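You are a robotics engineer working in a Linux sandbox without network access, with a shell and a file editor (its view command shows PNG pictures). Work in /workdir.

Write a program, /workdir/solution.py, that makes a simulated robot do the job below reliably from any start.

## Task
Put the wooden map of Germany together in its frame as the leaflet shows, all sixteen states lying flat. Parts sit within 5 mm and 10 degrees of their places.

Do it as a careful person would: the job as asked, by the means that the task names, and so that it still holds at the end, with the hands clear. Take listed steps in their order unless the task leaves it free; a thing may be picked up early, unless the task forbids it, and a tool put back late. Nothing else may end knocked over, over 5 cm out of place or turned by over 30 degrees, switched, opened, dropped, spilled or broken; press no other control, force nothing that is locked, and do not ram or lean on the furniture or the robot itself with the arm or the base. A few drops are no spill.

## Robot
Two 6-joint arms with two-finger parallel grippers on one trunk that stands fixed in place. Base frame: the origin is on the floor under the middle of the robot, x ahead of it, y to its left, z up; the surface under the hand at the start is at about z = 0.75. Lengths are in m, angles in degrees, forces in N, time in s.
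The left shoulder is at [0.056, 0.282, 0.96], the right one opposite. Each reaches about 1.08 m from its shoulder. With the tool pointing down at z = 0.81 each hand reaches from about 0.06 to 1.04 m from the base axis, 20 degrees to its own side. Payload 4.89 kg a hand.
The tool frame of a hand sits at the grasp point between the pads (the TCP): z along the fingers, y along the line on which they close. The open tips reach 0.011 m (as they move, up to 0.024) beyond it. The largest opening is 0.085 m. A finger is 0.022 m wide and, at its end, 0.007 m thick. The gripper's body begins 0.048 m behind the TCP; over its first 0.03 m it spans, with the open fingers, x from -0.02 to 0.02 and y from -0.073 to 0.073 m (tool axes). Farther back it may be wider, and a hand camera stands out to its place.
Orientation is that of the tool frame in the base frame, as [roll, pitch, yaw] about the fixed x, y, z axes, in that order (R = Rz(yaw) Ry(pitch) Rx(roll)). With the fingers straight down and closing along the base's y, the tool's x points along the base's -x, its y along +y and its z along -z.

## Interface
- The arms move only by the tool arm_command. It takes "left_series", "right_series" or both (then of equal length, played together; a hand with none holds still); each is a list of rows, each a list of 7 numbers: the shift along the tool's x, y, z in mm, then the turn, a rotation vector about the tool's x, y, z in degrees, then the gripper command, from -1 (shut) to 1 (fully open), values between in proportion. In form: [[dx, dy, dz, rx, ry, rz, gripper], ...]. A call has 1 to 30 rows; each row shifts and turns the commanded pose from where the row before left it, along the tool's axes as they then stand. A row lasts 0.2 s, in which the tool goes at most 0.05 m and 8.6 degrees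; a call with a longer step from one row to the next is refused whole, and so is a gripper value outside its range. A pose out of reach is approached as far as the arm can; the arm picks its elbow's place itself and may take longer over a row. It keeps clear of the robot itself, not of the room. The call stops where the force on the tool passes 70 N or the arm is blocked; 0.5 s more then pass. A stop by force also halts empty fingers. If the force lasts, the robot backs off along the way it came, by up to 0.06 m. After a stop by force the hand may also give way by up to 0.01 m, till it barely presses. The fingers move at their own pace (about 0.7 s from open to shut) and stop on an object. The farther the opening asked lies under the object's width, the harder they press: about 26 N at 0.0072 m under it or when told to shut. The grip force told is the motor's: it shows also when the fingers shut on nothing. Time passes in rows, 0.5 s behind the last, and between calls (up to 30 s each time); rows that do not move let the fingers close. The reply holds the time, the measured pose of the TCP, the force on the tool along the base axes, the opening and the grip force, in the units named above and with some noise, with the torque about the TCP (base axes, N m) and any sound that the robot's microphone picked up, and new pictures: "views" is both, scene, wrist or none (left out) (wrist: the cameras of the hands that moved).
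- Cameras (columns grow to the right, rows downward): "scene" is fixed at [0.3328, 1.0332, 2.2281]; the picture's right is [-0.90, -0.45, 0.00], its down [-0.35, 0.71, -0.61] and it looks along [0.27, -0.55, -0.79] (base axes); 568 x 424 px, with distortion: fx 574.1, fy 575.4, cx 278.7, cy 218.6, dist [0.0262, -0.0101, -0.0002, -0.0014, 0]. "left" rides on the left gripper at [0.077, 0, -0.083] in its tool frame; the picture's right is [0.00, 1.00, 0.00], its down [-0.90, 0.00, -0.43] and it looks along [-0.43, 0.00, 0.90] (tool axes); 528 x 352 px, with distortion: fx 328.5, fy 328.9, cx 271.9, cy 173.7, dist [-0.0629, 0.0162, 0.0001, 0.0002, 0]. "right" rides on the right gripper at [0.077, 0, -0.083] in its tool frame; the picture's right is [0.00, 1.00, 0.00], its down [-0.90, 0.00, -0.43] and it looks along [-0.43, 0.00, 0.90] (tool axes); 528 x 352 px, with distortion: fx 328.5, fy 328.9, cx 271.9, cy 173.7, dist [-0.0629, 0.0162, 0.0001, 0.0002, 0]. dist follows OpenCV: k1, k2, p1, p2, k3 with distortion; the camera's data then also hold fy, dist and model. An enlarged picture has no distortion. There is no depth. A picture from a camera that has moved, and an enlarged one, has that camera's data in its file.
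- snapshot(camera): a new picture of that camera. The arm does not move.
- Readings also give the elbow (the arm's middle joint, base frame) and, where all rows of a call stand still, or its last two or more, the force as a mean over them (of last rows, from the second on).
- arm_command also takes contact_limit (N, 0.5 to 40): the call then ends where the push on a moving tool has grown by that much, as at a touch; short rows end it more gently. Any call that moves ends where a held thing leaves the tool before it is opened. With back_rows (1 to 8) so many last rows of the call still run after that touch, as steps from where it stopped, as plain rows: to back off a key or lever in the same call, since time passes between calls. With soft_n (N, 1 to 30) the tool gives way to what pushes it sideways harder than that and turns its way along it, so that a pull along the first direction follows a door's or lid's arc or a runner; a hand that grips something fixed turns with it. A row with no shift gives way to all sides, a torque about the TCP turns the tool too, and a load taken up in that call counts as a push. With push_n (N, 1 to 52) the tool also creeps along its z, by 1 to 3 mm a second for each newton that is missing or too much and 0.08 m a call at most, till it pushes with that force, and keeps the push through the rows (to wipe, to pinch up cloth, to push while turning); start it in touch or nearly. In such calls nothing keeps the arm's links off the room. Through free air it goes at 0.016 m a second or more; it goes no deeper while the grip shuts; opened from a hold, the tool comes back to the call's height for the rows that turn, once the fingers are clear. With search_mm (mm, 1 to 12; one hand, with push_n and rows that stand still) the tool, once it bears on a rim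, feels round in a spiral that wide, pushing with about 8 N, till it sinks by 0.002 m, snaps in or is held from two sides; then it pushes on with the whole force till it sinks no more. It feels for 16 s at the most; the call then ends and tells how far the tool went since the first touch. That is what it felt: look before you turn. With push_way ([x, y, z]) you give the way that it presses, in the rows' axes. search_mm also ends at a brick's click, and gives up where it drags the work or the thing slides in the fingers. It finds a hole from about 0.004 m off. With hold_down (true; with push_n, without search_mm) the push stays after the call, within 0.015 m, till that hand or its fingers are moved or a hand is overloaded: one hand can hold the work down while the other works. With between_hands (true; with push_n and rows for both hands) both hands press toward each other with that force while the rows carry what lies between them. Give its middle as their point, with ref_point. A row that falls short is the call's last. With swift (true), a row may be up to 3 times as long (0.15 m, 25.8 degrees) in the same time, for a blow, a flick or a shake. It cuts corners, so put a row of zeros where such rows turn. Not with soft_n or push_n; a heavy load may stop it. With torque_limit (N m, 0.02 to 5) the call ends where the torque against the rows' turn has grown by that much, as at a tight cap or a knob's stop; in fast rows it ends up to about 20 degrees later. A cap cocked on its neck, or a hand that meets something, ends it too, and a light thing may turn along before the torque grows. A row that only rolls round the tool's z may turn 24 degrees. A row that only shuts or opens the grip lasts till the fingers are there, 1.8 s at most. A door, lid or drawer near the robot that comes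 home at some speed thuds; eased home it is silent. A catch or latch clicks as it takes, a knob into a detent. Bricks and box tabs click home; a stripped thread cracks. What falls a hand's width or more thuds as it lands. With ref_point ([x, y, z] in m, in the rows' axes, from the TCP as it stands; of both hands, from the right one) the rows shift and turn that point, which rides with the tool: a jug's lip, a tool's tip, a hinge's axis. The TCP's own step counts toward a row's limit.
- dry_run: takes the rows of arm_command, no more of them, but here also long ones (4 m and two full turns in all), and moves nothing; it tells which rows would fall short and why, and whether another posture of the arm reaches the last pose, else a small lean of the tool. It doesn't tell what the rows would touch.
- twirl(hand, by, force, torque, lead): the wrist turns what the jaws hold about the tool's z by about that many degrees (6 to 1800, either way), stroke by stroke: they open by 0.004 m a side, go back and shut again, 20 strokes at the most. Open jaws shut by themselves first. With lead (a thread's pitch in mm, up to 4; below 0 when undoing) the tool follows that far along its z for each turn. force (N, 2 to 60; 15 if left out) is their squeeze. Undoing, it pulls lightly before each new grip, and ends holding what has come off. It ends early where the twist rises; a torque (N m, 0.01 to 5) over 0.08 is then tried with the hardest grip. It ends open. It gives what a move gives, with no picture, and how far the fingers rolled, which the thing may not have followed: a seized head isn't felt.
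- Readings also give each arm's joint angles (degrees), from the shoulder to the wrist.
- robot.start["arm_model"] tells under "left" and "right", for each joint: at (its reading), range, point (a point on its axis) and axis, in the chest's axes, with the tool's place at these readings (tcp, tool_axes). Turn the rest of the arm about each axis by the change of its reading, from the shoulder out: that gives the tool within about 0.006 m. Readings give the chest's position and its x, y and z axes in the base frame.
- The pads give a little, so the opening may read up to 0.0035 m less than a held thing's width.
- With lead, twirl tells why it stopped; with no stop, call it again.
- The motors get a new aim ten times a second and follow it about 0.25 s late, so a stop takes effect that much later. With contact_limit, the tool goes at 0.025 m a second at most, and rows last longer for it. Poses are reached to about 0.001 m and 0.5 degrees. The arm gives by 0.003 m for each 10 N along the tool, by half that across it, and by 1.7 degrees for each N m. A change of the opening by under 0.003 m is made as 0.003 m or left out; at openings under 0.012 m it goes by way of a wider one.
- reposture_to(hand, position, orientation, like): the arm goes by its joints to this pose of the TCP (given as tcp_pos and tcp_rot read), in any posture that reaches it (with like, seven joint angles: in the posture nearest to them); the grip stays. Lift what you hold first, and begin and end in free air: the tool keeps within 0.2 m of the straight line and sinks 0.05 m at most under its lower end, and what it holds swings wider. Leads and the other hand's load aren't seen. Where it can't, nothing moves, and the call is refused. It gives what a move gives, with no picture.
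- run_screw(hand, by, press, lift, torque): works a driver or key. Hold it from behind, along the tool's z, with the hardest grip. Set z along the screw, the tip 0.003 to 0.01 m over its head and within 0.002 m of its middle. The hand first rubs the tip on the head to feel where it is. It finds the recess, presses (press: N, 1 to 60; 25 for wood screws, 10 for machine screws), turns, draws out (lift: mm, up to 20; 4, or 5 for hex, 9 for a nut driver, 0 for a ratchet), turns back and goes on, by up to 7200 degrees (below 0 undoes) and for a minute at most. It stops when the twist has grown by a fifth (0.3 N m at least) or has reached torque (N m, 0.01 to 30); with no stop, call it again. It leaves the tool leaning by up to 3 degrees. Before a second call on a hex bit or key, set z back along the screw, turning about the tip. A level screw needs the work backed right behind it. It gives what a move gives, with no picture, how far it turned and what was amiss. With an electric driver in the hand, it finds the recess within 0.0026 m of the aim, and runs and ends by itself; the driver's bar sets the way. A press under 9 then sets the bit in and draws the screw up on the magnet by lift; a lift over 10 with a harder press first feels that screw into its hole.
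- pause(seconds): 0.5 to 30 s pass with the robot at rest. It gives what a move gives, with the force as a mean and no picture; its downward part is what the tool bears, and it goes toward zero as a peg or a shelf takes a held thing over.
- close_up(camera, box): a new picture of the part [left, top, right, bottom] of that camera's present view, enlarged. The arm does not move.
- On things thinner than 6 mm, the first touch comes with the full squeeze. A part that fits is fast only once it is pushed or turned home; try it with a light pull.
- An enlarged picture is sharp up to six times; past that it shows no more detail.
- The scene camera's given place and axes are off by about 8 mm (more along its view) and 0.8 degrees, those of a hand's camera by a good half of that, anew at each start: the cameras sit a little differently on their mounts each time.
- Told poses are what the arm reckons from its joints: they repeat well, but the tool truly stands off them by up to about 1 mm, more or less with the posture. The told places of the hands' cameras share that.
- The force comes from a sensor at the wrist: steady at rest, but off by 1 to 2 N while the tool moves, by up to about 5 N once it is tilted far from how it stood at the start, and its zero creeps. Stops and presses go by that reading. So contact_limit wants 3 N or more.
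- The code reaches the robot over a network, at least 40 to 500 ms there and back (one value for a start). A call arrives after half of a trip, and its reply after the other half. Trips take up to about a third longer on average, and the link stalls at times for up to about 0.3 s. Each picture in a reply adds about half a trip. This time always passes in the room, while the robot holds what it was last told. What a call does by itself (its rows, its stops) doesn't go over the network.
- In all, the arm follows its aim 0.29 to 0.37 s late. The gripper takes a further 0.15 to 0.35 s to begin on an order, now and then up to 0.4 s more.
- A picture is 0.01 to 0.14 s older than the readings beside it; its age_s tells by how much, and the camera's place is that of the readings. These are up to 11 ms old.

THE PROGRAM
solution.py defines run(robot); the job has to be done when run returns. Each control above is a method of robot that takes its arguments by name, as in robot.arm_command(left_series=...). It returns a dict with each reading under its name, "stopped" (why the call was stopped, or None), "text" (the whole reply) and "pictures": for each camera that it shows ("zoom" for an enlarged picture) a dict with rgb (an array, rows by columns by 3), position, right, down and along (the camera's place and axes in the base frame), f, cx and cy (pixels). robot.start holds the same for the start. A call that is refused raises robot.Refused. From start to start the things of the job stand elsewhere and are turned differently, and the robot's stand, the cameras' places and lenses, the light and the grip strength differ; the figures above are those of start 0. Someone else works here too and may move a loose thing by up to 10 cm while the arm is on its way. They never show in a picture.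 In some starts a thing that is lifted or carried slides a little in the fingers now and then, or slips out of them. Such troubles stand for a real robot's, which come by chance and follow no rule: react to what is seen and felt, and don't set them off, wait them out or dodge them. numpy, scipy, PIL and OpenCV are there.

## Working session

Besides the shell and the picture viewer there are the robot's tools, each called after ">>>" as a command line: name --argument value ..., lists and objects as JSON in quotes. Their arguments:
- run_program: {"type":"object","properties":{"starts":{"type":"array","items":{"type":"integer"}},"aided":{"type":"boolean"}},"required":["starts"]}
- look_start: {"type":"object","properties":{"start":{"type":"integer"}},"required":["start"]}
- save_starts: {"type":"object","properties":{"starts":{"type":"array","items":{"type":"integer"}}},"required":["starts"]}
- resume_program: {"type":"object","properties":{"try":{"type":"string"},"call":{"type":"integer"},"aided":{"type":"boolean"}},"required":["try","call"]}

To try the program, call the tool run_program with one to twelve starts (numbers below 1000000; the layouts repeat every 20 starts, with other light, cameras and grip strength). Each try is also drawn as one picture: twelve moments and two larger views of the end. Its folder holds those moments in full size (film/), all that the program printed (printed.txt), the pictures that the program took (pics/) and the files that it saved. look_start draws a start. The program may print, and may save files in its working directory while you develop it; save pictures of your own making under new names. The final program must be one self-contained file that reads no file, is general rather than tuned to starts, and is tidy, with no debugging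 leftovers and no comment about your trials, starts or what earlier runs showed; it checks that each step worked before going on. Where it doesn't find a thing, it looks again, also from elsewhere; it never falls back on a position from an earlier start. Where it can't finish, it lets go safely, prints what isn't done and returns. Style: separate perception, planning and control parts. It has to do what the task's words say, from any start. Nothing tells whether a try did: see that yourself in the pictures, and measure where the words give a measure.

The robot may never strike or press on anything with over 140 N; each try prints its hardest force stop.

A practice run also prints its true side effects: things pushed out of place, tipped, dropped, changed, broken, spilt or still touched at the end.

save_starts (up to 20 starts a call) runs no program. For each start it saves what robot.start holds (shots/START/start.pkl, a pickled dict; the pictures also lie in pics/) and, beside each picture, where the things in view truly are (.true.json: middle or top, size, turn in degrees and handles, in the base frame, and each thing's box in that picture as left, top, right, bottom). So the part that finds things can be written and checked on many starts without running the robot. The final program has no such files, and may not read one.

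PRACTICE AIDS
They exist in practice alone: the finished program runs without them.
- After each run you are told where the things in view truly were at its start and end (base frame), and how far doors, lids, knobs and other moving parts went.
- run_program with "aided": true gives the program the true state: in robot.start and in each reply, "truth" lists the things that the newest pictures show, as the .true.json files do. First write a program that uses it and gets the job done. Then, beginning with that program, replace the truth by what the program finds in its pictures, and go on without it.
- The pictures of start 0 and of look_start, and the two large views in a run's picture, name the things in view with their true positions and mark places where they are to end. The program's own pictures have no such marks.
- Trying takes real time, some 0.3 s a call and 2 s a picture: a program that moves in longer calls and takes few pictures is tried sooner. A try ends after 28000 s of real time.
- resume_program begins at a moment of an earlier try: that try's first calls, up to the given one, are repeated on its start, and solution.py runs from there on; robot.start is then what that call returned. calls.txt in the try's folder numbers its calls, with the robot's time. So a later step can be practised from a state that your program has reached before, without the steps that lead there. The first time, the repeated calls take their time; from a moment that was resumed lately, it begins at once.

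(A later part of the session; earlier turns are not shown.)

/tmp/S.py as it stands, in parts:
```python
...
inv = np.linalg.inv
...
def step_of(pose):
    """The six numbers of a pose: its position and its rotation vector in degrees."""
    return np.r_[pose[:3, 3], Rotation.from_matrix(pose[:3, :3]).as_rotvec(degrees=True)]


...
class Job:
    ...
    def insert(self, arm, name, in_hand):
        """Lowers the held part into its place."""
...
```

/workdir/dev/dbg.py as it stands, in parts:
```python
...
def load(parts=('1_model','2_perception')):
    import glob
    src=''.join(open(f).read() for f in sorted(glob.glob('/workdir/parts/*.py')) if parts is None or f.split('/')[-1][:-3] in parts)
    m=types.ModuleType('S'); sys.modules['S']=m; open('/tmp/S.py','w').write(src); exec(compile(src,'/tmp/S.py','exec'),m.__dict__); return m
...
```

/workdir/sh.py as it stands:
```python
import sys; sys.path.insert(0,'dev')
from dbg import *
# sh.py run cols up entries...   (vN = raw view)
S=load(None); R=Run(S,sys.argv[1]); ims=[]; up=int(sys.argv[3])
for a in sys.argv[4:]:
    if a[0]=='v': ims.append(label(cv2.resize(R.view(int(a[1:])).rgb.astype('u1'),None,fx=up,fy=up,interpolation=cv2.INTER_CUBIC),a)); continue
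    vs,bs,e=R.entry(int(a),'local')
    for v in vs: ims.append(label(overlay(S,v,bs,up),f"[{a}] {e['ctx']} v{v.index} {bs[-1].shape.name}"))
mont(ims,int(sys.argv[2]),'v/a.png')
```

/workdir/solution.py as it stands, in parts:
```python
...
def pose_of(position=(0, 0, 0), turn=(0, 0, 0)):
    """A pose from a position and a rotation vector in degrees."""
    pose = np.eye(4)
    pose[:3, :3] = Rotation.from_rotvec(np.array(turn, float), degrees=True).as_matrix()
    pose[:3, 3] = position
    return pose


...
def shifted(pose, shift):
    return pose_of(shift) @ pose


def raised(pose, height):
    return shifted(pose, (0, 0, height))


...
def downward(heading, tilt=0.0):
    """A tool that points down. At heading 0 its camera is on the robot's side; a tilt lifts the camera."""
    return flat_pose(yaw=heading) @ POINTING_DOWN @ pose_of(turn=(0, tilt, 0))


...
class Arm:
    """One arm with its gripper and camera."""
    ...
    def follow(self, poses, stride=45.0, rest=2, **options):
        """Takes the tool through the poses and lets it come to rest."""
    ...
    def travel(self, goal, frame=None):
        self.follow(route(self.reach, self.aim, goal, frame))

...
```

View /workdir/v/a.png

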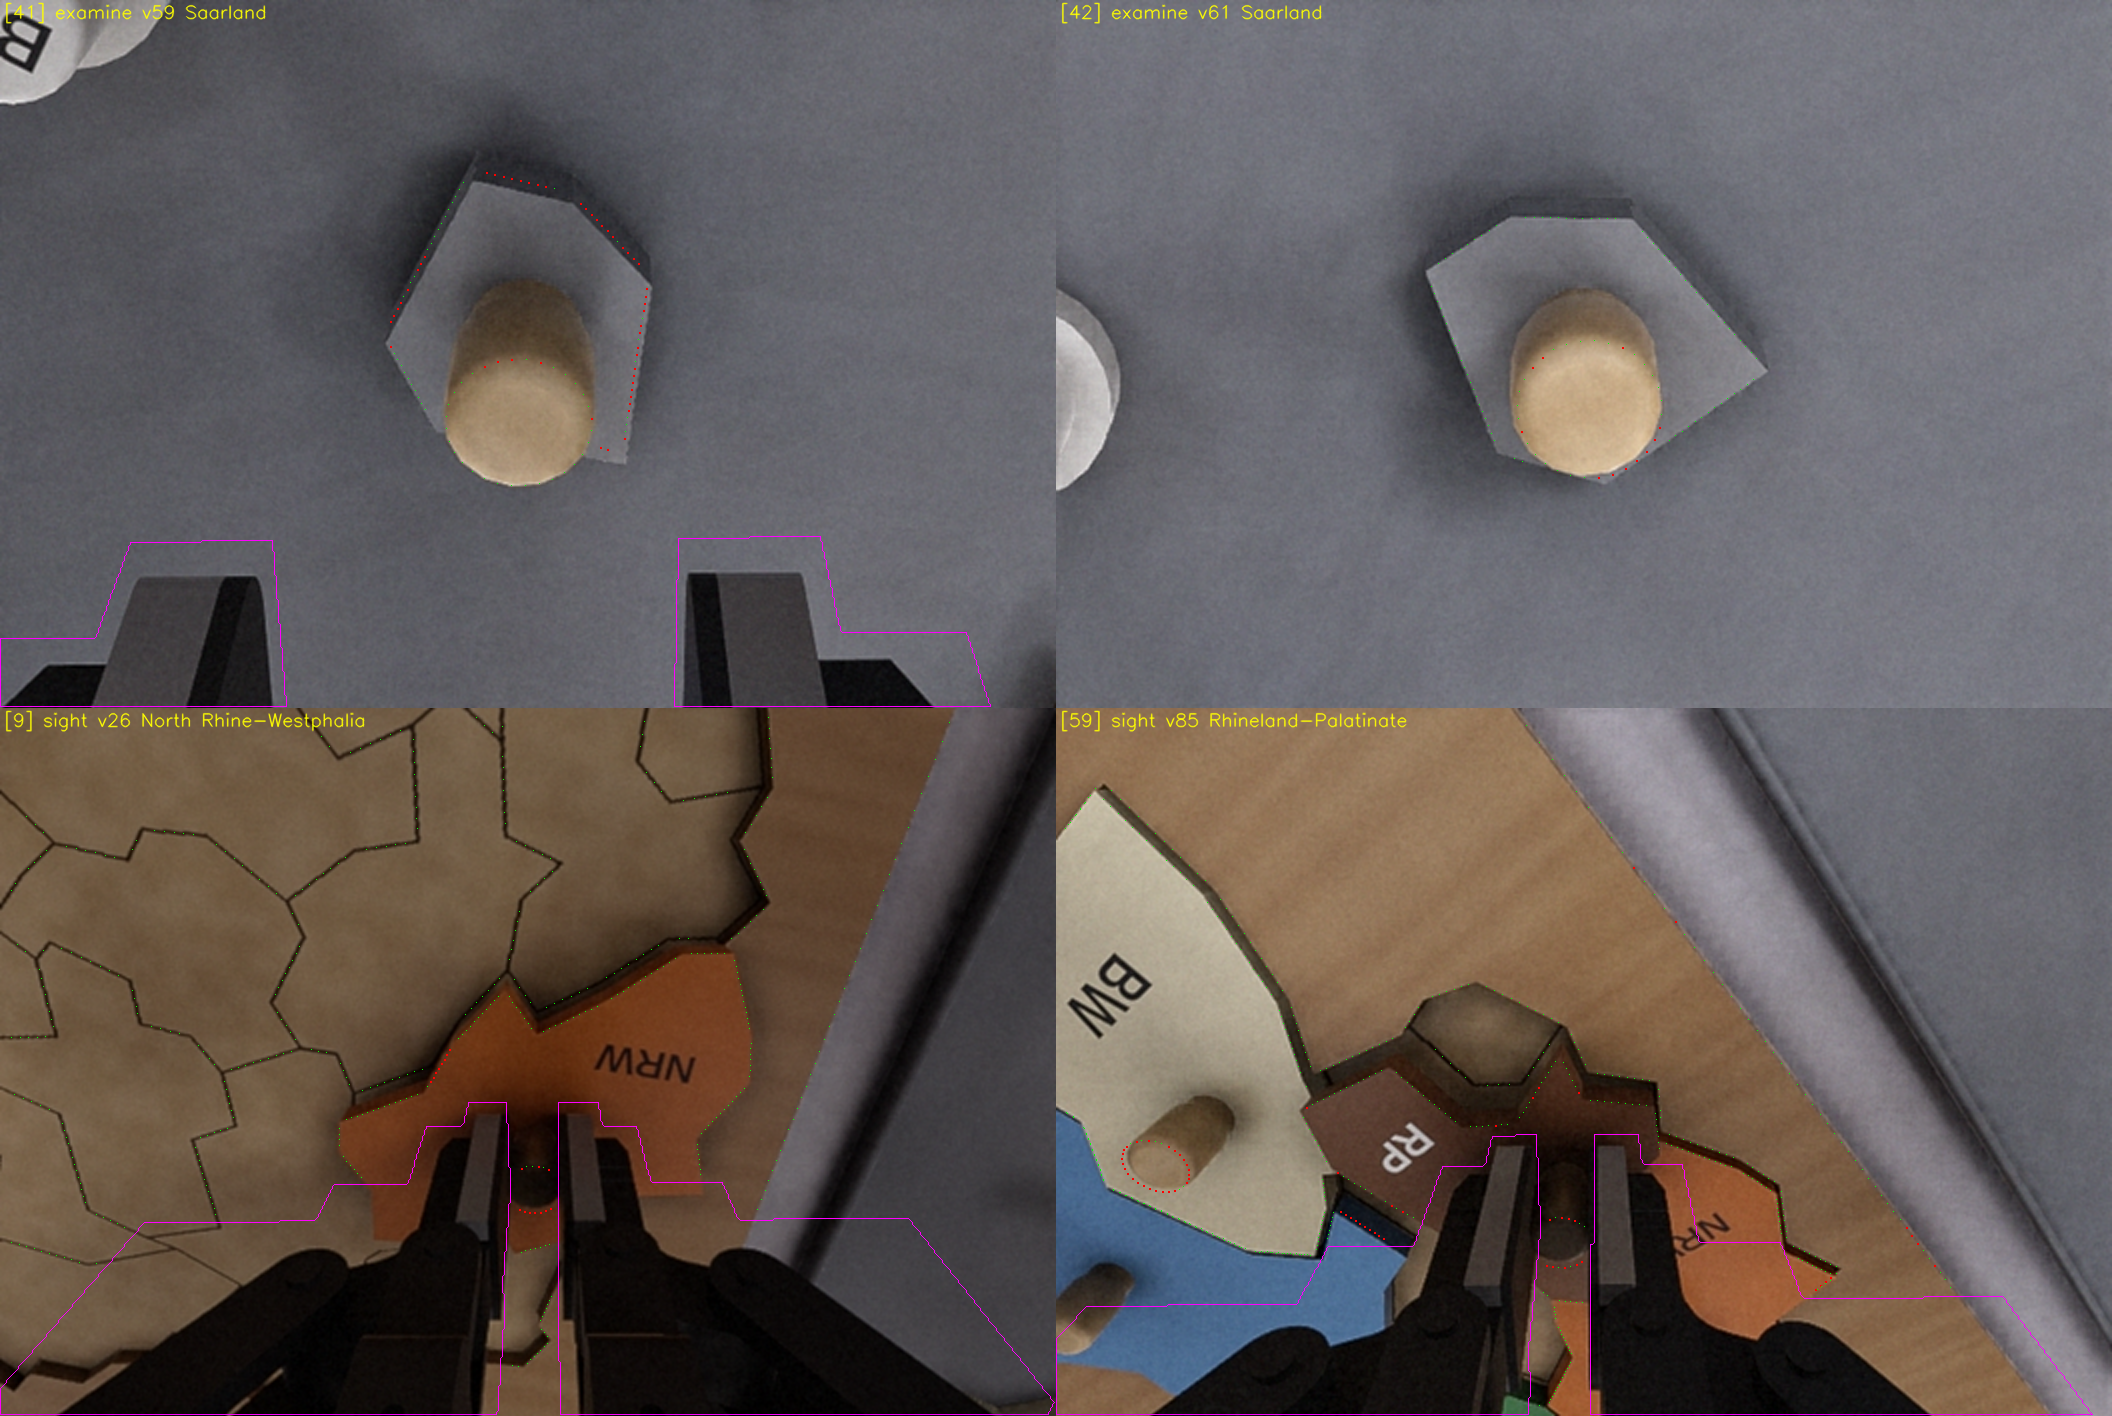

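```bash
cd /workdir && python3 sh.py 006 2 2 73 74 75 v105 v107 v113 | tail -3; python3 - <<'EOF'
import cv2
a=cv2.imread('/workdir/v/a.png'); print(a.shape); cv2.imwrite('/workdir/v/a.png',cv2.resize(a,None,fx=0.75,fy=0.75,interpolation=cv2.INTER_AREA))
EOF
grep -n nudge runs/006_start3/dev.txt | sed -n 1,50p | cut -c1-170
```

```text
(2832, 2112, 3)
20:      nudge err [-0.24, -0.78, 0.23] rot [-0.13, 0.07, 0.34] aim [-0.45, 0.19, -0.16] F [-0.4, -0.7, 0.2] op 26.4 z 812.8
23:      nudge err [0.76, 0.03, 0.1] rot [-0.06, 0.08, -0.15] aim [-0.61, 0.17, -0.18] F [0.4, -0.9, -1.0] op 12.0 z 817.7
24:      nudge err [-0.94, 0.03, -0.43] rot [-0.08, 0.18, 0.35] aim [0.32, 0.14, 0.26] F [0.0, -0.3, -0.1] op 12.0 z 798.8
26:      nudge err [0.47, -0.0, -0.19] rot [0.22, 0.12, -0.24] aim [-0.15, 0.14, 0.45] F [0.1, -0.1, 0.0] op 12.0 z 798.8
27:      nudge err [-0.33, -0.4, 0.71] rot [-0.24, -0.17, 0.26] aim [0.18, 0.54, -0.27] F [-0.1, 0.0, -0.2] op 12.0 z 799.7
28:      nudge err [0.67, 0.1, -0.29] rot [0.22, 0.12, -0.24] aim [-0.49, 0.44, 0.02] F [-0.5, 0.1, 0.0] op 12.0 z 798.7
29:      nudge err [-0.33, -0.2, -0.29] rot [-0.24, -0.17, 0.26] aim [-0.17, 0.64, 0.31] F [0.0, 0.2, -0.2] op 12.0 z 798.7
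30:      nudge err [0.27, 0.2, 0.51] rot [0.12, 0.1, -0.24] aim [-0.44, 0.44, -0.2] F [0.4, -0.6, -0.5] op 12.0 z 799.5
31:      nudge err [-0.23, -0.3, 0.2] rot [0.12, 0.1, -0.24] aim [-0.21, 0.74, -0.4] F [0.4, 0.3, -0.2] op 12.0 z 798.7
32:      nudge err [0.27, 0.3, -0.5] rot [-0.24, -0.17, 0.36] aim [-0.49, 0.44, 0.1] F [0.5, -0.2, -0.5] op 12.0 z 797.0
33:      nudge err [0.47, 0.1, 0.5] rot [0.12, 0.1, -0.14] aim [-0.96, 0.35, -0.4] F [0.1, -0.4, -0.6] op 12.0 z 797.0
34:      nudge err [-1.03, 0.3, -0.6] rot [0.12, 0.1, -0.14] aim [0.07, 0.05, 0.2] F [0.7, -0.9, -0.4] op 12.0 z 794.9
35:      nudge err [0.37, 0.2, 0.3] rot [-0.24, -0.17, 0.46] aim [-0.3, -0.15, -0.1] F [0.6, -0.6, -0.2] op 12.0 z 794.8
36:      nudge err [-0.33, -0.6, -0.1] rot [0.12, 0.1, -0.14] aim [0.02, 0.46, -0.0] F [0.3, -0.1, -0.4] op 12.0 z 793.4
37:      nudge err [0.47, 0.2, 0.0] rot [0.12, 0.1, -0.14] aim [-0.45, 0.26, -0.0] F [0.0, -0.3, -0.3] op 11.6 z 792.5
38:      nudge err [-0.03, -0.4, 0.7] rot [-0.13, -0.25, -0.14] aim [-0.42, 0.66, -0.7] F [1.1, 0.4, 2.3] op 11.6 z 792.2
43:      nudge err [-0.02, 0.11, 0.0] rot [0.19, 0.24, 0.29] aim [0.12, 0.49, -0.02] F [0.3, -0.1, 0.2] op 25.6 z 812.6
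46:      nudge err [0.1, -0.19, 0.4] rot [-0.26, -0.4, 0.22] aim [-0.15, 0.43, -1.0] F [0.0, -0.4, -0.6] op 12.0 z 818.8
47:      nudge err [0.1, 0.01, -0.73] rot [0.03, -0.1, -0.28] aim [-0.26, 0.42, -0.26] F [0.5, 0.5, -0.2] op 12.0 z 799.6
49:      nudge err [0.02, 0.09, -0.38] rot [0.25, 0.36, 0.0] aim [-0.28, 0.33, 0.12] F [0.3, -0.2, -0.5] op 12.0 z 799.6
50:      nudge err [-0.08, 0.09, 0.0] rot [-0.14, -0.04, 0.0] aim [-0.2, 0.24, 0.12] F [0.2, -0.1, 0.0] op 12.0 z 798.6
51:      nudge err [-0.08, 0.29, 0.0] rot [-0.14, -0.04, 0.0] aim [-0.11, -0.05, 0.12] F [0.0, 0.3, -0.1] op 12.0 z 797.6
52:      nudge err [0.52, -0.81, 0.1] rot [-0.14, -0.04, 0.0] aim [-0.63, 0.76, 0.02] F [0.1, -0.2, -0.2] op 12.0 z 796.7
53:      nudge err [0.12, 0.29, 0.2] rot [0.56, -0.14, 0.0] aim [-0.74, 0.47, -0.18] F [0.0, -0.1, 0.0] op 12.0 z 795.8
54:      nudge err [-0.08, 0.19, 0.2] rot [-0.14, -0.04, 0.0] aim [-0.66, 0.28, -0.38] F [0.0, -0.1, -0.3] op 12.0 z 794.8
55:      nudge err [-0.18, 0.19, -0.2] rot [-0.14, -0.04, 0.0] aim [-0.47, 0.09, -0.18] F [0.2, 0.3, -0.3] op 12.0 z 793.4
56:      nudge err [-0.08, 0.29, 0.3] rot [-0.14, -0.14, 0.01] aim [-0.39, -0.2, -0.48] F [0.0, -0.5, 1.0] op 12.0 z 792.9
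57:      nudge err [-0.08, -0.71, 0.9] rot [0.25, 0.06, 0.0] aim [-0.31, 0.51, -1.38] F [0.4, 0.2, 2.1] op 12.0 z 792.5
62:      nudge err [-0.19, 0.1, 0.49] rot [0.17, 0.18, -0.14] aim [0.68, 0.05, -0.63] F [0.4, 0.1, 0.5] op 26.4 z 812.7
65:      nudge err [0.35, -0.31, -0.1] rot [-0.13, 0.19, -0.15] aim [0.86, 0.27, -0.83] F [0.0, -0.2, -0.3] op 12.0 z 818.3
66:      nudge err [-0.05, 0.49, 0.12] rot [0.14, -0.22, 0.25] aim [0.91, -0.22, -0.95] F [0.4, -0.1, -0.2] op 12.0 z 800.6
68:      nudge err [0.5, -0.51, 0.52] rot [-0.36, 0.17, -0.14] aim [0.41, 0.27, -1.47] F [0.1, -0.1, -0.1] op 12.0 z 800.3
69:      nudge err [-0.2, 0.29, -0.28] rot [0.34, 0.04, -0.14] aim [0.61, -0.01, -1.19] F [0.0, -0.2, 0.2] op 12.0 z 799.5
70:      nudge err [0.2, -0.41, 0.52] rot [-0.08, -0.24, 0.36] aim [0.41, 0.39, -1.71] F [0.0, -0.3, -0.1] op 12.0 z 800.3
71:      nudge err [-0.3, 0.39, -0.68] rot [-0.36, 0.17, -0.14] aim [0.71, 0.0, -1.04] F [0.3, -0.5, -0.2] op 12.0 z 799.1
72:      nudge err [-0.2, -0.11, 0.52] rot [0.34, 0.04, -0.14] aim [0.91, 0.12, -1.56] F [-0.1, 0.1, -0.3] op 12.0 z 800.3
73:      nudge err [0.1, -0.61, -0.1] rot [-0.08, -0.24, 0.36] aim [0.81, 0.72, -1.46] F [-0.5, 0.0, -0.3] op 12.0 z 799.2
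74:      nudge err [0.4, 0.69, -0.1] rot [0.06, 0.45, -0.04] aim [0.41, 0.02, -1.36] F [-0.2, -0.3, 0.0] op 12.0 z 798.2
75:      nudge err [-0.4, 0.19, -0.2] rot [-0.08, -0.24, -0.04] aim [0.82, -0.17, -1.16] F [0.1, 0.2, 0.0] op 12.0 z 797.1
76:      nudge err [0.2, -0.81, -0.1] rot [-0.08, -0.24, -0.04] aim [0.61, 0.64, -1.06] F [-0.5, 0.2, -0.1] op 12.0 z 796.2
77:      nudge err [-0.3, 0.29, -0.1] rot [0.06, 0.45, -0.04] aim [0.9, 0.35, -0.96] F [-0.5, 0.1, -0.3] op 12.0 z 795.2
78:      nudge err [0.2, 0.49, 0.9] rot [-0.08, -0.24, -0.04] aim [0.71, -0.15, -1.86] F [-0.1, -0.3, -0.2] op 12.0 z 795.2
79:      nudge err [0.2, -0.61, -0.1] rot [-0.08, -0.24, -0.04] aim [0.5, 0.46, -1.76] F [-0.3, 0.1, 0.1] op 12.0 z 793.2
80:      nudge err [-0.2, 0.09, 0.3] rot [0.34, 0.04, -0.04] aim [0.69, 0.37, -2.06] F [-0.3, 0.1, 1.2] op 12.0 z 792.6
81:      nudge err [-0.1, 0.09, 1.2] rot [-0.04, 0.48, -0.04] aim [0.79, 0.27, -3.26] F [-0.4, 1.2, 4.4] op 12.0 z 792.5
86:      nudge err [0.47, 0.0, -0.58] rot [-0.18, -0.07, 0.1] aim [0.05, 0.14, -1.19] F [0.0, -0.2, 0.3] op 26.4 z 812.2
89:      nudge err [0.03, -0.21, 0.2] rot [-0.06, 0.25, 0.2] aim [0.6, 0.38, -0.68] F [-0.1, 0.0, 0.2] op 12.0 z 818.6
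90:      nudge err [0.33, -0.31, 0.18] rot [0.28, -0.13, -0.3] aim [0.28, 0.69, -0.87] F [-0.2, -0.2, -0.1] op 12.0 z 800.5
92:      nudge err [0.37, -0.08, -0.22] rot [0.17, -0.23, 0.18] aim [-0.1, 0.77, -0.65] F [-0.1, 0.1, 0.0] op 12.0 z 799.5
93:      nudge err [-0.83, 0.12, -0.32] rot [-0.17, 0.15, 0.18] aim [0.73, 0.65, -0.32] F [0.0, -0.4, -0.3] op 12.0 z 799.4
```

View /workdir/v/a.png

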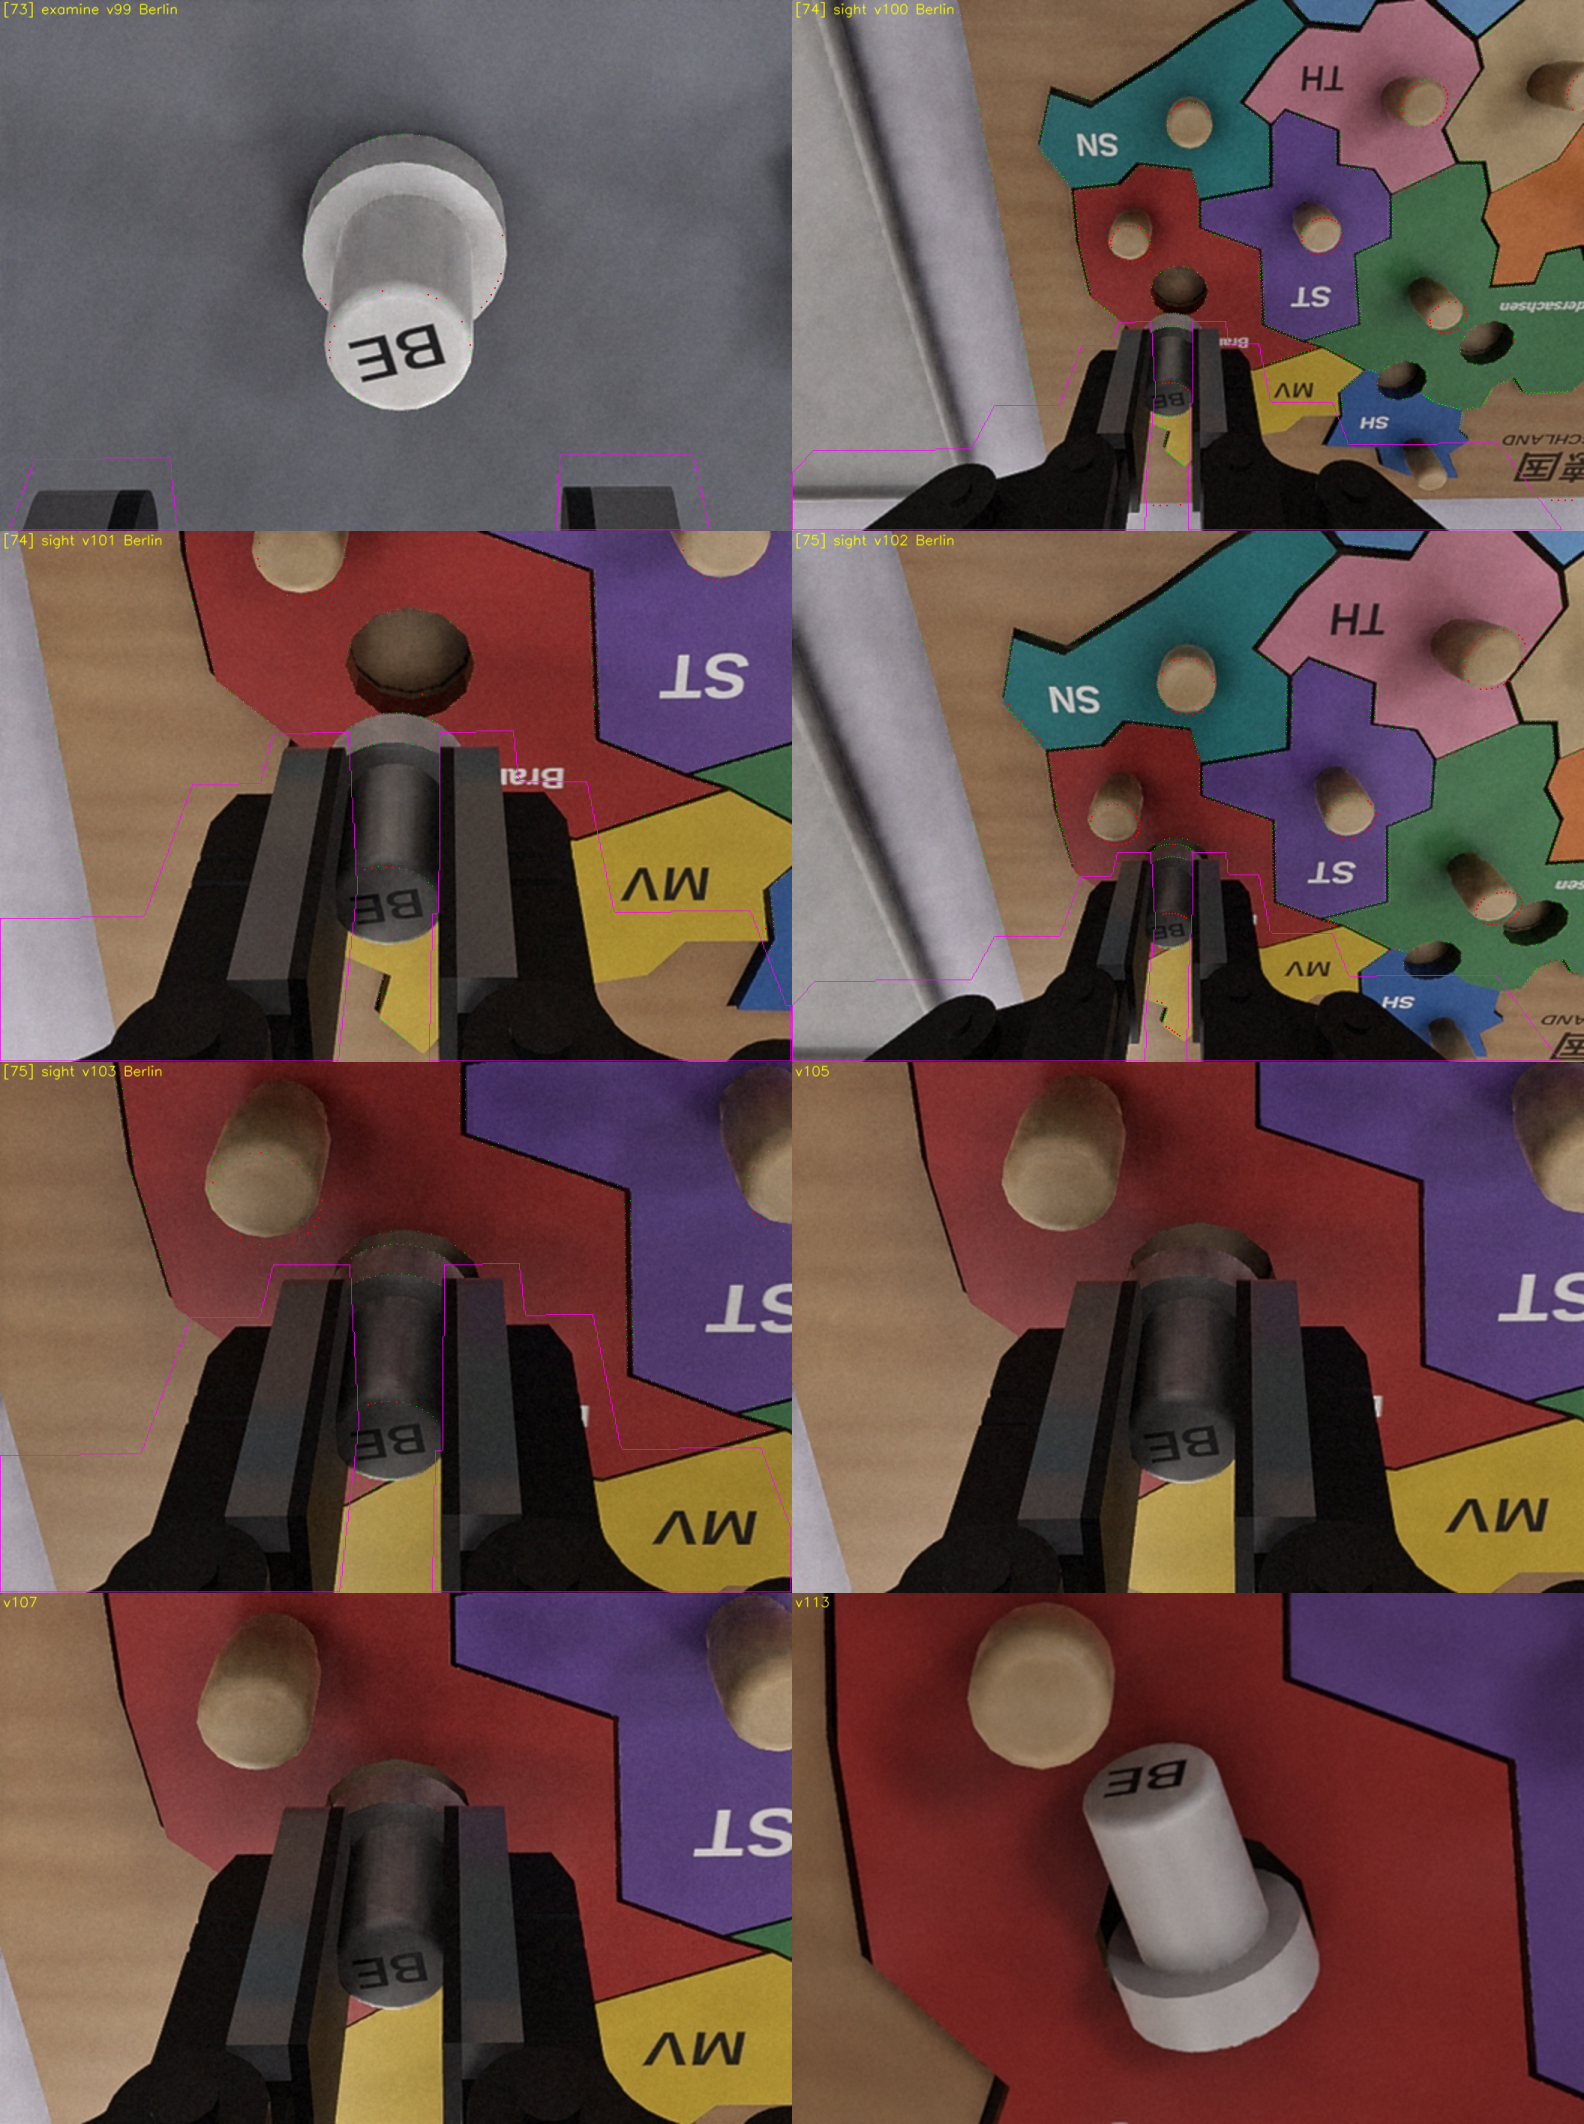

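```bash
cd /workdir && cat parts/*.py > solution.py && cat >> solution.py <<'EOF'


def run(robot):
    import pickle, time
    t0 = time.time()
    arm = Arm(robot, "left"); log = []
    read = arm.read
    def rd(reply):
        read(reply); arm.reply = reply
    arm.read = rd
    def go(tag, goal, **k):
        arm.follow([goal], **k); r = arm.reply
        log.append((tag, goal, arm.pose, r["left_joint angles"], r["time"], r["left_elbow"]))
    base = shifted(downward(25), (700, 120, 860))
    arm.travel(base); go("base", base)
    for axis, step, n in ((0, 0.15, 10), (1, 0.15, 10), (2, 0.15, 10), (5, 0.08, 12)):
        for i in list(range(1, n + 1)) + list(range(n - 1, -1, -1)):
            d = np.zeros(6); d[axis] = i * step
            g = shifted(base @ pose_of(turn=(0, 0, -d[5])), d[:3])
            go(f"ax{axis}", g, rest=0)
    rng = np.random.default_rng(0)
    for i in range(14):
        g = shifted(base @ pose_of(turn=(0, 0, rng.uniform(-2, 2))), rng.uniform(-3, 3, 3))
        go("up", raised(g, 12), rest=0); go("rand", g, rest=0)
    for i in range(4):
        go("still", g, rest=2)
    pickle.dump(log, open("log.pkl", "wb")); print(time.time() - t0, t0, log[-1][4])
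EOF
```

```text
(no output)
```

>>> run_program --starts '[3,4,5]' --aided true

```text
start 3: the program ran to its end; ended at 132 s after 118 calls; force stops 0; side effects: none; picture: runs/007_start3/film.png
truly, at the start (base frame, m): map frame middle [0.664, 0.057, 0.757], turned -90.0 degrees; bavaria piece middle [0.576, 0.303, 0.766], turned -21.0 degrees; lower saxony piece middle [0.574, -0.173, 0.766], turned -157.0 degrees; north rhine-westphalia piece middle [0.776, -0.332, 0.766], turned -88.0 degrees; baden-wuerttemberg piece middle [0.794, 0.293, 0.766], turned -159.0 degrees; brandenburg piece middle [0.571, 0.445, 0.766], turned -154.0 degrees; mecklenburg piece middle [0.554, -0.329, 0.766], turned -95.0 degrees; saxony-anhalt piece middle [0.781, -0.189, 0.766], turned -150.0 degrees; hesse piece middle [0.73, 0.56, 0.762], turned -89.0 degrees; rhineland-palatinate piece middle [0.673, 0.448, 0.766], turned -32.0 degrees; saxony piece middle [0.615, -0.337, 0.766], turned -99.0 degrees; thuringia piece middle [0.732, -0.248, 0.766], turned -105.0 degrees; schleswig-holstein piece middle [0.748, 0.374, 0.766], turned -113.0 degrees; saarland piece middle [0.685, 0.341, 0.766], turned -72.0 degrees; hamburg peg middle [0.693, -0.326, 0.766], turned 57.0 degrees; bremen peg middle [0.704, -0.378, 0.766], turned 64.0 degrees
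truly, at the end (base frame, m): map frame middle [0.664, 0.057, 0.757], turned -90.0 degrees; bavaria piece middle [0.576, 0.303, 0.766], turned -21.0 degrees; lower saxony piece middle [0.574, -0.173, 0.766], turned -157.0 degrees; north rhine-westphalia piece middle [0.776, -0.332, 0.766], turned -88.0 degrees; baden-wuerttemberg piece middle [0.794, 0.293, 0.766], turned -159.0 degrees; brandenburg piece middle [0.571, 0.445, 0.766], turned -154.0 degrees; mecklenburg piece middle [0.554, -0.329, 0.766], turned -95.0 degrees; saxony-anhalt piece middle [0.781, -0.189, 0.766], turned -150.0 degrees; hesse piece middle [0.73, 0.56, 0.762], turned -89.0 degrees; rhineland-palatinate piece middle [0.673, 0.448, 0.766], turned -32.0 degrees; saxony piece middle [0.615, -0.337, 0.766], turned -99.0 degrees; thuringia piece middle [0.732, -0.248, 0.766], turned -105.0 degrees; schleswig-holstein piece middle [0.748, 0.374, 0.766], turned -113.0 degrees; saarland piece middle [0.685, 0.341, 0.766], turned -72.0 degrees; hamburg peg middle [0.693, -0.326, 0.766], turned 57.0 degrees; bremen peg middle [0.704, -0.378, 0.766], turned 64.0 degrees
136.77245783805847 1798817230.6998818 132.0

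start 4: the program ran to its end; ended at 133 s after 118 calls; force stops 0; side effects: none; picture: runs/007_start4/film.png
truly, at the start (base frame, m): map frame middle [0.653, -0.003, 0.757], turned -88.0 degrees; bavaria piece middle [0.576, 0.253, 0.766], turned -21.0 degrees; lower saxony piece middle [0.566, -0.235, 0.766], turned 120.0 degrees; north rhine-westphalia piece middle [0.776, -0.382, 0.766], turned -88.0 degrees; baden-wuerttemberg piece middle [0.794, 0.243, 0.766], turned -159.0 degrees; brandenburg piece middle [0.571, 0.395, 0.766], turned -154.0 degrees; mecklenburg piece middle [0.554, -0.379, 0.766], turned -95.0 degrees; saxony-anhalt piece middle [0.907, -0.296, 0.762], turned -157.0 degrees; hesse piece middle [0.756, 0.504, 0.762], turned -79.0 degrees; rhineland-palatinate piece middle [0.673, 0.398, 0.766], turned -32.0 degrees; saxony piece middle [0.615, -0.387, 0.766], turned -99.0 degrees; thuringia piece middle [0.732, -0.298, 0.766], turned -105.0 degrees; schleswig-holstein piece middle [0.768, 0.358, 0.766], turned -88.0 degrees; saarland piece middle [0.685, 0.291, 0.766], turned -72.0 degrees; hamburg peg middle [0.691, -0.391, 0.766], turned 59.0 degrees; bremen peg middle [0.662, -0.284, 0.766], turned -108.0 degrees
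truly, at the end (base frame, m): map frame middle [0.653, -0.003, 0.757], turned -88.0 degrees; bavaria piece middle [0.576, 0.253, 0.766], turned -21.0 degrees; lower saxony piece middle [0.566, -0.235, 0.766], turned 120.0 degrees; north rhine-westphalia piece middle [0.776, -0.382, 0.766], turned -88.0 degrees; baden-wuerttemberg piece middle [0.794, 0.243, 0.766], turned -159.0 degrees; brandenburg piece middle [0.571, 0.395, 0.766], turned -154.0 degrees; mecklenburg piece middle [0.554, -0.379, 0.766], turned -95.0 degrees; saxony-anhalt piece middle [0.907, -0.296, 0.762], turned -157.0 degrees; hesse piece middle [0.756, 0.504, 0.762], turned -79.0 degrees; rhineland-palatinate piece middle [0.673, 0.398, 0.766], turned -32.0 degrees; saxony piece middle [0.615, -0.387, 0.766], turned -99.0 degrees; thuringia piece middle [0.732, -0.298, 0.766], turned -105.0 degrees; schleswig-holstein piece middle [0.768, 0.358, 0.766], turned -88.0 degrees; saarland piece middle [0.685, 0.291, 0.766], turned -72.0 degrees; hamburg peg middle [0.691, -0.391, 0.766], turned 59.0 degrees; bremen peg middle [0.662, -0.284, 0.766], turned -108.0 degrees
135.1629147529602 1798817230.0926285 132.4

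start 5: the program ran to its end; ended at 104 s after 118 calls; force stops 0; side effects: none; picture: runs/007_start5/film.png
truly, at the start (base frame, m): map frame middle [0.702, 0.05, 0.757], turned -86.0 degrees; bavaria piece middle [0.622, 0.306, 0.766], turned -23.0 degrees; lower saxony piece middle [0.622, -0.175, 0.766], turned 165.0 degrees; north rhine-westphalia piece middle [0.826, -0.332, 0.766], turned -88.0 degrees; baden-wuerttemberg piece middle [0.839, 0.291, 0.766], turned -160.0 degrees; brandenburg piece middle [0.62, 0.448, 0.766], turned -155.0 degrees; mecklenburg piece middle [0.604, -0.329, 0.766], turned -95.0 degrees; saxony-anhalt piece middle [0.966, -0.173, 0.762], turned 174.0 degrees; hesse piece middle [0.842, 0.531, 0.762], turned -18.0 degrees; rhineland-palatinate piece middle [0.722, 0.449, 0.766], turned -33.0 degrees; saxony piece middle [0.665, -0.337, 0.766], turned -99.0 degrees; thuringia piece middle [0.782, -0.248, 0.766], turned -105.0 degrees; schleswig-holstein piece middle [0.795, 0.373, 0.766], turned -114.0 degrees; saarland piece middle [0.732, 0.342, 0.766], turned -73.0 degrees; hamburg peg middle [0.725, -0.276, 0.766], turned -9.0 degrees; bremen peg middle [0.675, -0.263, 0.766], turned 3.0 degrees
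truly, at the end (base frame, m): map frame middle [0.702, 0.05, 0.757], turned -86.0 degrees; bavaria piece middle [0.622, 0.306, 0.766], turned -23.0 degrees; lower saxony piece middle [0.622, -0.175, 0.766], turned 165.0 degrees; north rhine-westphalia piece middle [0.826, -0.332, 0.766], turned -88.0 degrees; baden-wuerttemberg piece middle [0.839, 0.291, 0.766], turned -160.0 degrees; brandenburg piece middle [0.62, 0.448, 0.766], turned -155.0 degrees; mecklenburg piece middle [0.604, -0.329, 0.766], turned -95.0 degrees; saxony-anhalt piece middle [0.966, -0.173, 0.762], turned 174.0 degrees; hesse piece middle [0.842, 0.531, 0.762], turned -18.0 degrees; rhineland-palatinate piece middle [0.722, 0.449, 0.766], turned -33.0 degrees; saxony piece middle [0.665, -0.337, 0.766], turned -99.0 degrees; thuringia piece middle [0.782, -0.248, 0.766], turned -105.0 degrees; schleswig-holstein piece middle [0.795, 0.373, 0.766], turned -114.0 degrees; saarland piece middle [0.732, 0.342, 0.766], turned -73.0 degrees; hamburg peg middle [0.725, -0.276, 0.766], turned -9.0 degrees; bremen peg middle [0.675, -0.263, 0.766], turned 3.0 degrees
108.71732711791992 1798817231.0975466 104.3
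```

```bash
cd /workdir && cat > t7.py <<'EOF'
import sys; sys.path.insert(0,'dev')
from dbg import *
S=load(None); np.set_printoptions(suppress=True,linewidth=200)
for s in sys.argv[1:]:
    log=pickle.load(open(f'runs/007_start{s}/log.pkl','rb')); b=log[0][1]; last=None
    for tag,g,p,q,t,el in log:
        cmd=np.r_[(g-b)[:3,3],S.step_of(g@S.inv(b))[5]]; m=np.r_[(p-b)[:3,3],S.step_of(p@S.inv(b))[3:]]
        key=np.round(m,1).tolist()
        if tag[:2]=='ax' and last is not None and np.abs(m-last).max()<0.11: continue
        last=m
        if tag=='up': continue
        if tag=='rand': m=np.r_[(p-g)[:3,3],S.step_of(p@S.inv(g))[3:]]
        print(tag,cmd.round(2).tolist(),m.round(2).tolist(),[q[i] for i in(0,1,3,4,5,6)])
EOF
python3 t7.py 3 4
```

```text
base [0.0, 0.0, 0.0, 0.0] [-0.7, 0.1, 0.3, 0.04, -0.09, 0.2] [14.2, 36.8, 83.5, 120.4, 90.1, 39.4]
ax0 [0.15, 0.0, 0.0, 0.0] [0.1, 0.6, 0.4, 0.04, -0.09, 0.2] [14.1, 36.9, 83.4, 120.4, 90.1, 39.3]
ax0 [0.6, 0.0, 0.0, 0.0] [0.7, -0.2, 0.3, 0.04, -0.09, 0.2] [14.2, 37.0, 83.2, 120.3, 90.1, 39.4]
ax0 [0.15, 0.0, 0.0, 0.0] [0.2, 0.8, 0.3, 0.04, -0.09, 0.2] [14.2, 36.9, 83.4, 120.4, 90.1, 39.3]
ax1 [0.0, 1.5, 0.0, 0.0] [0.3, 2.3, 0.4, 0.04, -0.09, 0.2] [14.0, 36.8, 83.5, 120.4, 90.1, 39.2]
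ax1 [0.0, 1.05, 0.0, 0.0] [0.1, 0.7, 0.4, 0.04, -0.09, 0.2] [14.2, 36.9, 83.4, 120.4, 90.1, 39.3]
ax2 [0.0, 0.0, 1.05, 0.0] [-0.6, 0.0, 1.2, 0.04, -0.09, 0.2] [14.2, 36.7, 83.5, 120.3, 90.1, 39.4]
ax2 [0.0, 0.0, 0.6, 0.0] [-0.8, 0.0, 0.3, 0.04, -0.09, 0.2] [14.2, 36.8, 83.5, 120.4, 90.1, 39.4]
ax5 [0.0, 0.0, 0.0, 0.56] [-0.7, 0.0, 0.3, 0.04, -0.09, 0.7] [14.2, 36.8, 83.5, 120.4, 90.1, 39.9]
ax5 [0.0, 0.0, 0.0, 0.32] [-0.7, 0.0, 0.3, 0.04, -0.09, 0.2] [14.2, 36.8, 83.5, 120.4, 90.1, 39.4]
rand [-1.38, -2.75, -2.9, -0.55] [0.08, 0.45, 0.7, 0.04, -0.09, 0.25] [14.4, 37.0, 83.6, 120.7, 90.1, 39.1]
rand [2.48, 0.64, 1.38, -1.25] [0.52, 0.06, 0.82, 0.04, -0.09, -0.25] [14.1, 37.0, 82.8, 119.9, 90.1, 37.6]
rand [2.61, 1.9, -2.98, -0.17] [-0.41, -0.2, 0.58, 0.04, -0.09, -0.33] [14.0, 37.2, 83.2, 120.6, 90.1, 38.6]
rand [-2.8, 1.38, -1.95, -1.43] [-0.3, 0.52, 0.05, 0.04, -0.09, -0.07] [14.1, 36.7, 84.2, 120.9, 90.1, 37.6]
rand [0.25, -1.2, -0.46, -1.45] [-0.45, -0.1, 0.26, 0.04, -0.09, -0.05] [14.3, 37.0, 83.3, 120.4, 90.1, 37.9]
rand [-2.25, 1.02, 0.88, 1.89] [0.05, 0.38, 0.62, 0.05, -0.09, -0.09] [14.1, 36.5, 83.8, 120.4, 90.1, 40.9]
rand [-0.7, 2.98, 2.89, -0.46] [-0.2, 0.52, 0.31, 0.04, -0.09, 0.16] [13.9, 36.5, 83.7, 120.2, 90.1, 38.6]
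rand [0.9, 1.13, -0.67, -0.74] [-0.3, 0.57, 0.87, 0.04, -0.09, -0.06] [14.0, 36.9, 83.4, 120.4, 90.1, 38.2]
rand [1.33, 0.15, -1.14, 1.46] [0.07, 0.05, 0.54, 0.0, 0.0, -0.06] [14.2, 37.1, 83.1, 120.3, 90.1, 40.6]
rand [2.34, 2.6, -0.85, 0.06] [-0.04, -0.2, 0.25, 0.04, -0.09, -0.16] [14.0, 37.1, 83.2, 120.3, 90.1, 38.9]
rand [-1.07, 0.57, -0.97, -0.29] [-0.13, 0.83, -0.03, 0.04, -0.09, 0.19] [14.1, 36.8, 83.7, 120.6, 90.0, 39.1]
rand [2.34, -1.64, 0.74, 0.43] [0.06, 0.24, 0.56, 0.04, -0.09, -0.03] [14.3, 37.2, 82.7, 119.9, 90.0, 39.7]
rand [2.0, 1.72, -1.56, 1.66] [0.4, 0.58, 0.86, 0.04, -0.09, -0.26] [14.0, 37.1, 83.2, 120.4, 90.0, 40.4]
rand [-2.65, -0.98, -2.1, -1.51] [-0.15, 0.48, 0.6, 0.0, 0.0, 0.21] [14.3, 36.8, 83.9, 120.7, 90.0, 38.0]
still [-2.65, -0.98, -2.1, -1.51] [-2.7, -0.5, -1.5, 0.04, -0.09, -1.3] [14.3, 36.8, 83.9, 120.7, 90.0, 38.0]
still [-2.65, -0.98, -2.1, -1.51] [-2.7, -0.5, -1.5, 0.04, -0.09, -1.3] [14.3, 36.8, 83.9, 120.7, 90.0, 38.0]
still [-2.65, -0.98, -2.1, -1.51] [-2.7, -0.5, -1.5, 0.04, -0.09, -1.3] [14.3, 36.8, 83.9, 120.7, 90.0, 38.0]
still [-2.65, -0.98, -2.1, -1.51] [-2.7, -0.5, -1.5, 0.04, -0.09, -1.3] [14.3, 36.8, 83.9, 120.7, 90.0, 38.0]
base [0.0, 0.0, 0.0, 0.0] [-0.5, 0.4, -0.4, 0.18, 0.08, 0.1] [14.2, 37.0, 83.3, 120.1, 90.2, 39.3]
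ax0 [0.45, 0.0, 0.0, 0.0] [0.3, 1.0, -0.3, 0.18, 0.08, 0.1] [14.2, 37.0, 83.2, 120.0, 90.2, 39.3]
ax0 [0.75, 0.0, 0.0, 0.0] [0.9, 0.0, -0.3, 0.27, 0.13, 0.1] [14.2, 37.1, 83.0, 119.9, 90.2, 39.3]
ax0 [0.3, 0.0, 0.0, 0.0] [0.4, 0.9, -0.3, 0.18, 0.08, 0.1] [14.2, 37.0, 83.2, 120.0, 90.2, 39.3]
ax0 [0.0, 0.0, 0.0, 0.0] [-0.5, 0.3, -0.3, 0.18, 0.08, 0.1] [14.2, 37.0, 83.3, 120.1, 90.2, 39.3]
ax1 [0.0, 0.45, 0.0, 0.0] [0.5, 1.0, -0.2, 0.18, 0.08, 0.1] [14.2, 37.0, 83.1, 120.0, 90.2, 39.3]
ax1 [0.0, 1.2, 0.0, 0.0] [-0.1, 1.8, -0.3, 0.18, 0.08, 0.1] [14.1, 36.9, 83.3, 120.1, 90.2, 39.2]
ax1 [0.0, 0.75, 0.0, 0.0] [0.3, 0.9, -0.1, 0.18, 0.08, 0.1] [14.2, 37.0, 83.1, 120.0, 90.2, 39.3]
ax1 [0.0, 0.15, 0.0, 0.0] [-0.3, 0.4, -0.2, 0.18, 0.08, 0.1] [14.2, 37.0, 83.3, 120.1, 90.2, 39.3]
ax2 [0.0, 0.0, 1.05, 0.0] [-0.4, 0.2, 1.0, 0.18, 0.08, 0.1] [14.2, 36.9, 83.2, 119.9, 90.2, 39.3]
ax2 [0.0, 0.0, 0.6, 0.0] [-0.4, 0.4, -0.3, 0.18, 0.08, 0.1] [14.2, 37.0, 83.2, 120.0, 90.2, 39.3]
ax5 [0.0, 0.0, 0.0, 0.4] [-0.3, 0.4, -0.2, 0.18, 0.09, 0.6] [14.2, 37.0, 83.2, 120.0, 90.2, 39.8]
ax5 [0.0, 0.0, 0.0, 0.88] [-0.3, 0.4, -0.2, 0.18, 0.09, 1.1] [14.2, 37.0, 83.2, 120.0, 90.2, 40.3]
ax5 [0.0, 0.0, 0.0, 0.64] [-0.3, 0.4, -0.2, 0.18, 0.09, 0.6] [14.2, 37.0, 83.2, 120.0, 90.2, 39.8]
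ax5 [0.0, 0.0, 0.0, 0.16] [-0.2, 0.4, -0.1, 0.18, 0.08, 0.1] [14.2, 37.0, 83.2, 120.1, 90.2, 39.3]
rand [-1.38, -2.75, -2.9, -0.55] [-0.32, 0.75, -0.2, 0.18, 0.08, 0.15] [14.4, 37.2, 83.4, 120.4, 90.2, 39.0]
rand [2.48, 0.64, 1.38, -1.25] [-0.28, 0.46, 0.22, 0.22, -0.01, 0.15] [14.1, 37.1, 82.8, 119.8, 90.2, 38.0]
rand [2.61, 1.9, -2.98, -0.17] [-0.21, 1.0, -0.02, 0.18, 0.08, 0.07] [14.0, 37.4, 83.1, 120.3, 90.2, 38.9]
rand [-2.8, 1.38, -1.95, -1.43] [-0.7, 0.62, -0.25, 0.18, 0.08, 0.03] [14.2, 36.7, 84.1, 120.7, 90.2, 37.7]
rand [0.25, -1.2, -0.46, -1.45] [-0.05, 0.1, 0.36, 0.18, 0.08, 0.05] [14.3, 37.1, 83.1, 120.1, 90.2, 37.9]
rand [-2.25, 1.02, 0.88, 1.89] [-0.45, 0.18, 0.02, 0.18, 0.09, 0.11] [14.2, 36.6, 83.7, 120.2, 90.2, 41.2]
rand [-0.7, 2.98, 2.89, -0.46] [-0.4, 0.42, -0.19, 0.18, 0.08, -0.14] [14.0, 36.5, 83.6, 120.0, 90.2, 38.4]
rand [0.9, 1.13, -0.67, -0.74] [-0.2, -0.03, -0.13, 0.18, 0.08, 0.14] [14.1, 37.1, 83.2, 120.2, 90.2, 38.5]
rand [1.33, 0.15, -1.14, 1.46] [-0.03, 0.15, -0.06, 0.18, 0.09, -0.06] [14.2, 37.2, 83.0, 120.1, 90.2, 40.6]
rand [2.34, 2.6, -0.85, 0.06] [0.16, 0.1, -0.45, 0.18, 0.09, 0.34] [14.0, 37.2, 83.0, 120.1, 90.2, 39.4]
rand [-1.07, 0.57, -0.97, -0.29] [-0.23, 0.23, 0.27, 0.18, 0.08, 0.19] [14.2, 36.9, 83.5, 120.3, 90.2, 39.1]
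rand [2.34, -1.64, 0.74, 0.43] [0.26, 0.74, -0.54, 0.18, 0.09, -0.03] [14.3, 37.3, 82.6, 119.8, 90.2, 39.7]
rand [2.0, 1.72, -1.56, 1.66] [0.1, 0.38, -0.34, 0.18, 0.09, -0.06] [14.0, 37.2, 83.1, 120.3, 90.2, 40.6]
rand [-2.65, -0.98, -2.1, -1.51] [-0.25, 0.38, 0.1, 0.18, 0.08, 0.11] [14.4, 36.9, 83.8, 120.6, 90.2, 37.9]
still [-2.65, -0.98, -2.1, -1.51] [-2.8, -0.6, -2.2, 0.22, -0.01, -1.4] [14.4, 36.9, 83.8, 120.7, 90.2, 37.9]
still [-2.65, -0.98, -2.1, -1.51] [-2.8, -0.5, -2.1, 0.22, -0.01, -1.4] [14.4, 36.9, 83.8, 120.7, 90.2, 37.9]
still [-2.65, -0.98, -2.1, -1.51] [-2.8, -0.5, -2.1, 0.22, -0.01, -1.4] [14.4, 36.9, 83.8, 120.7, 90.2, 37.9]
still [-2.65, -0.98, -2.1, -1.51] [-2.8, -0.5, -2.1, 0.22, -0.01, -1.4] [14.4, 36.9, 83.8, 120.7, 90.2, 37.9]
```

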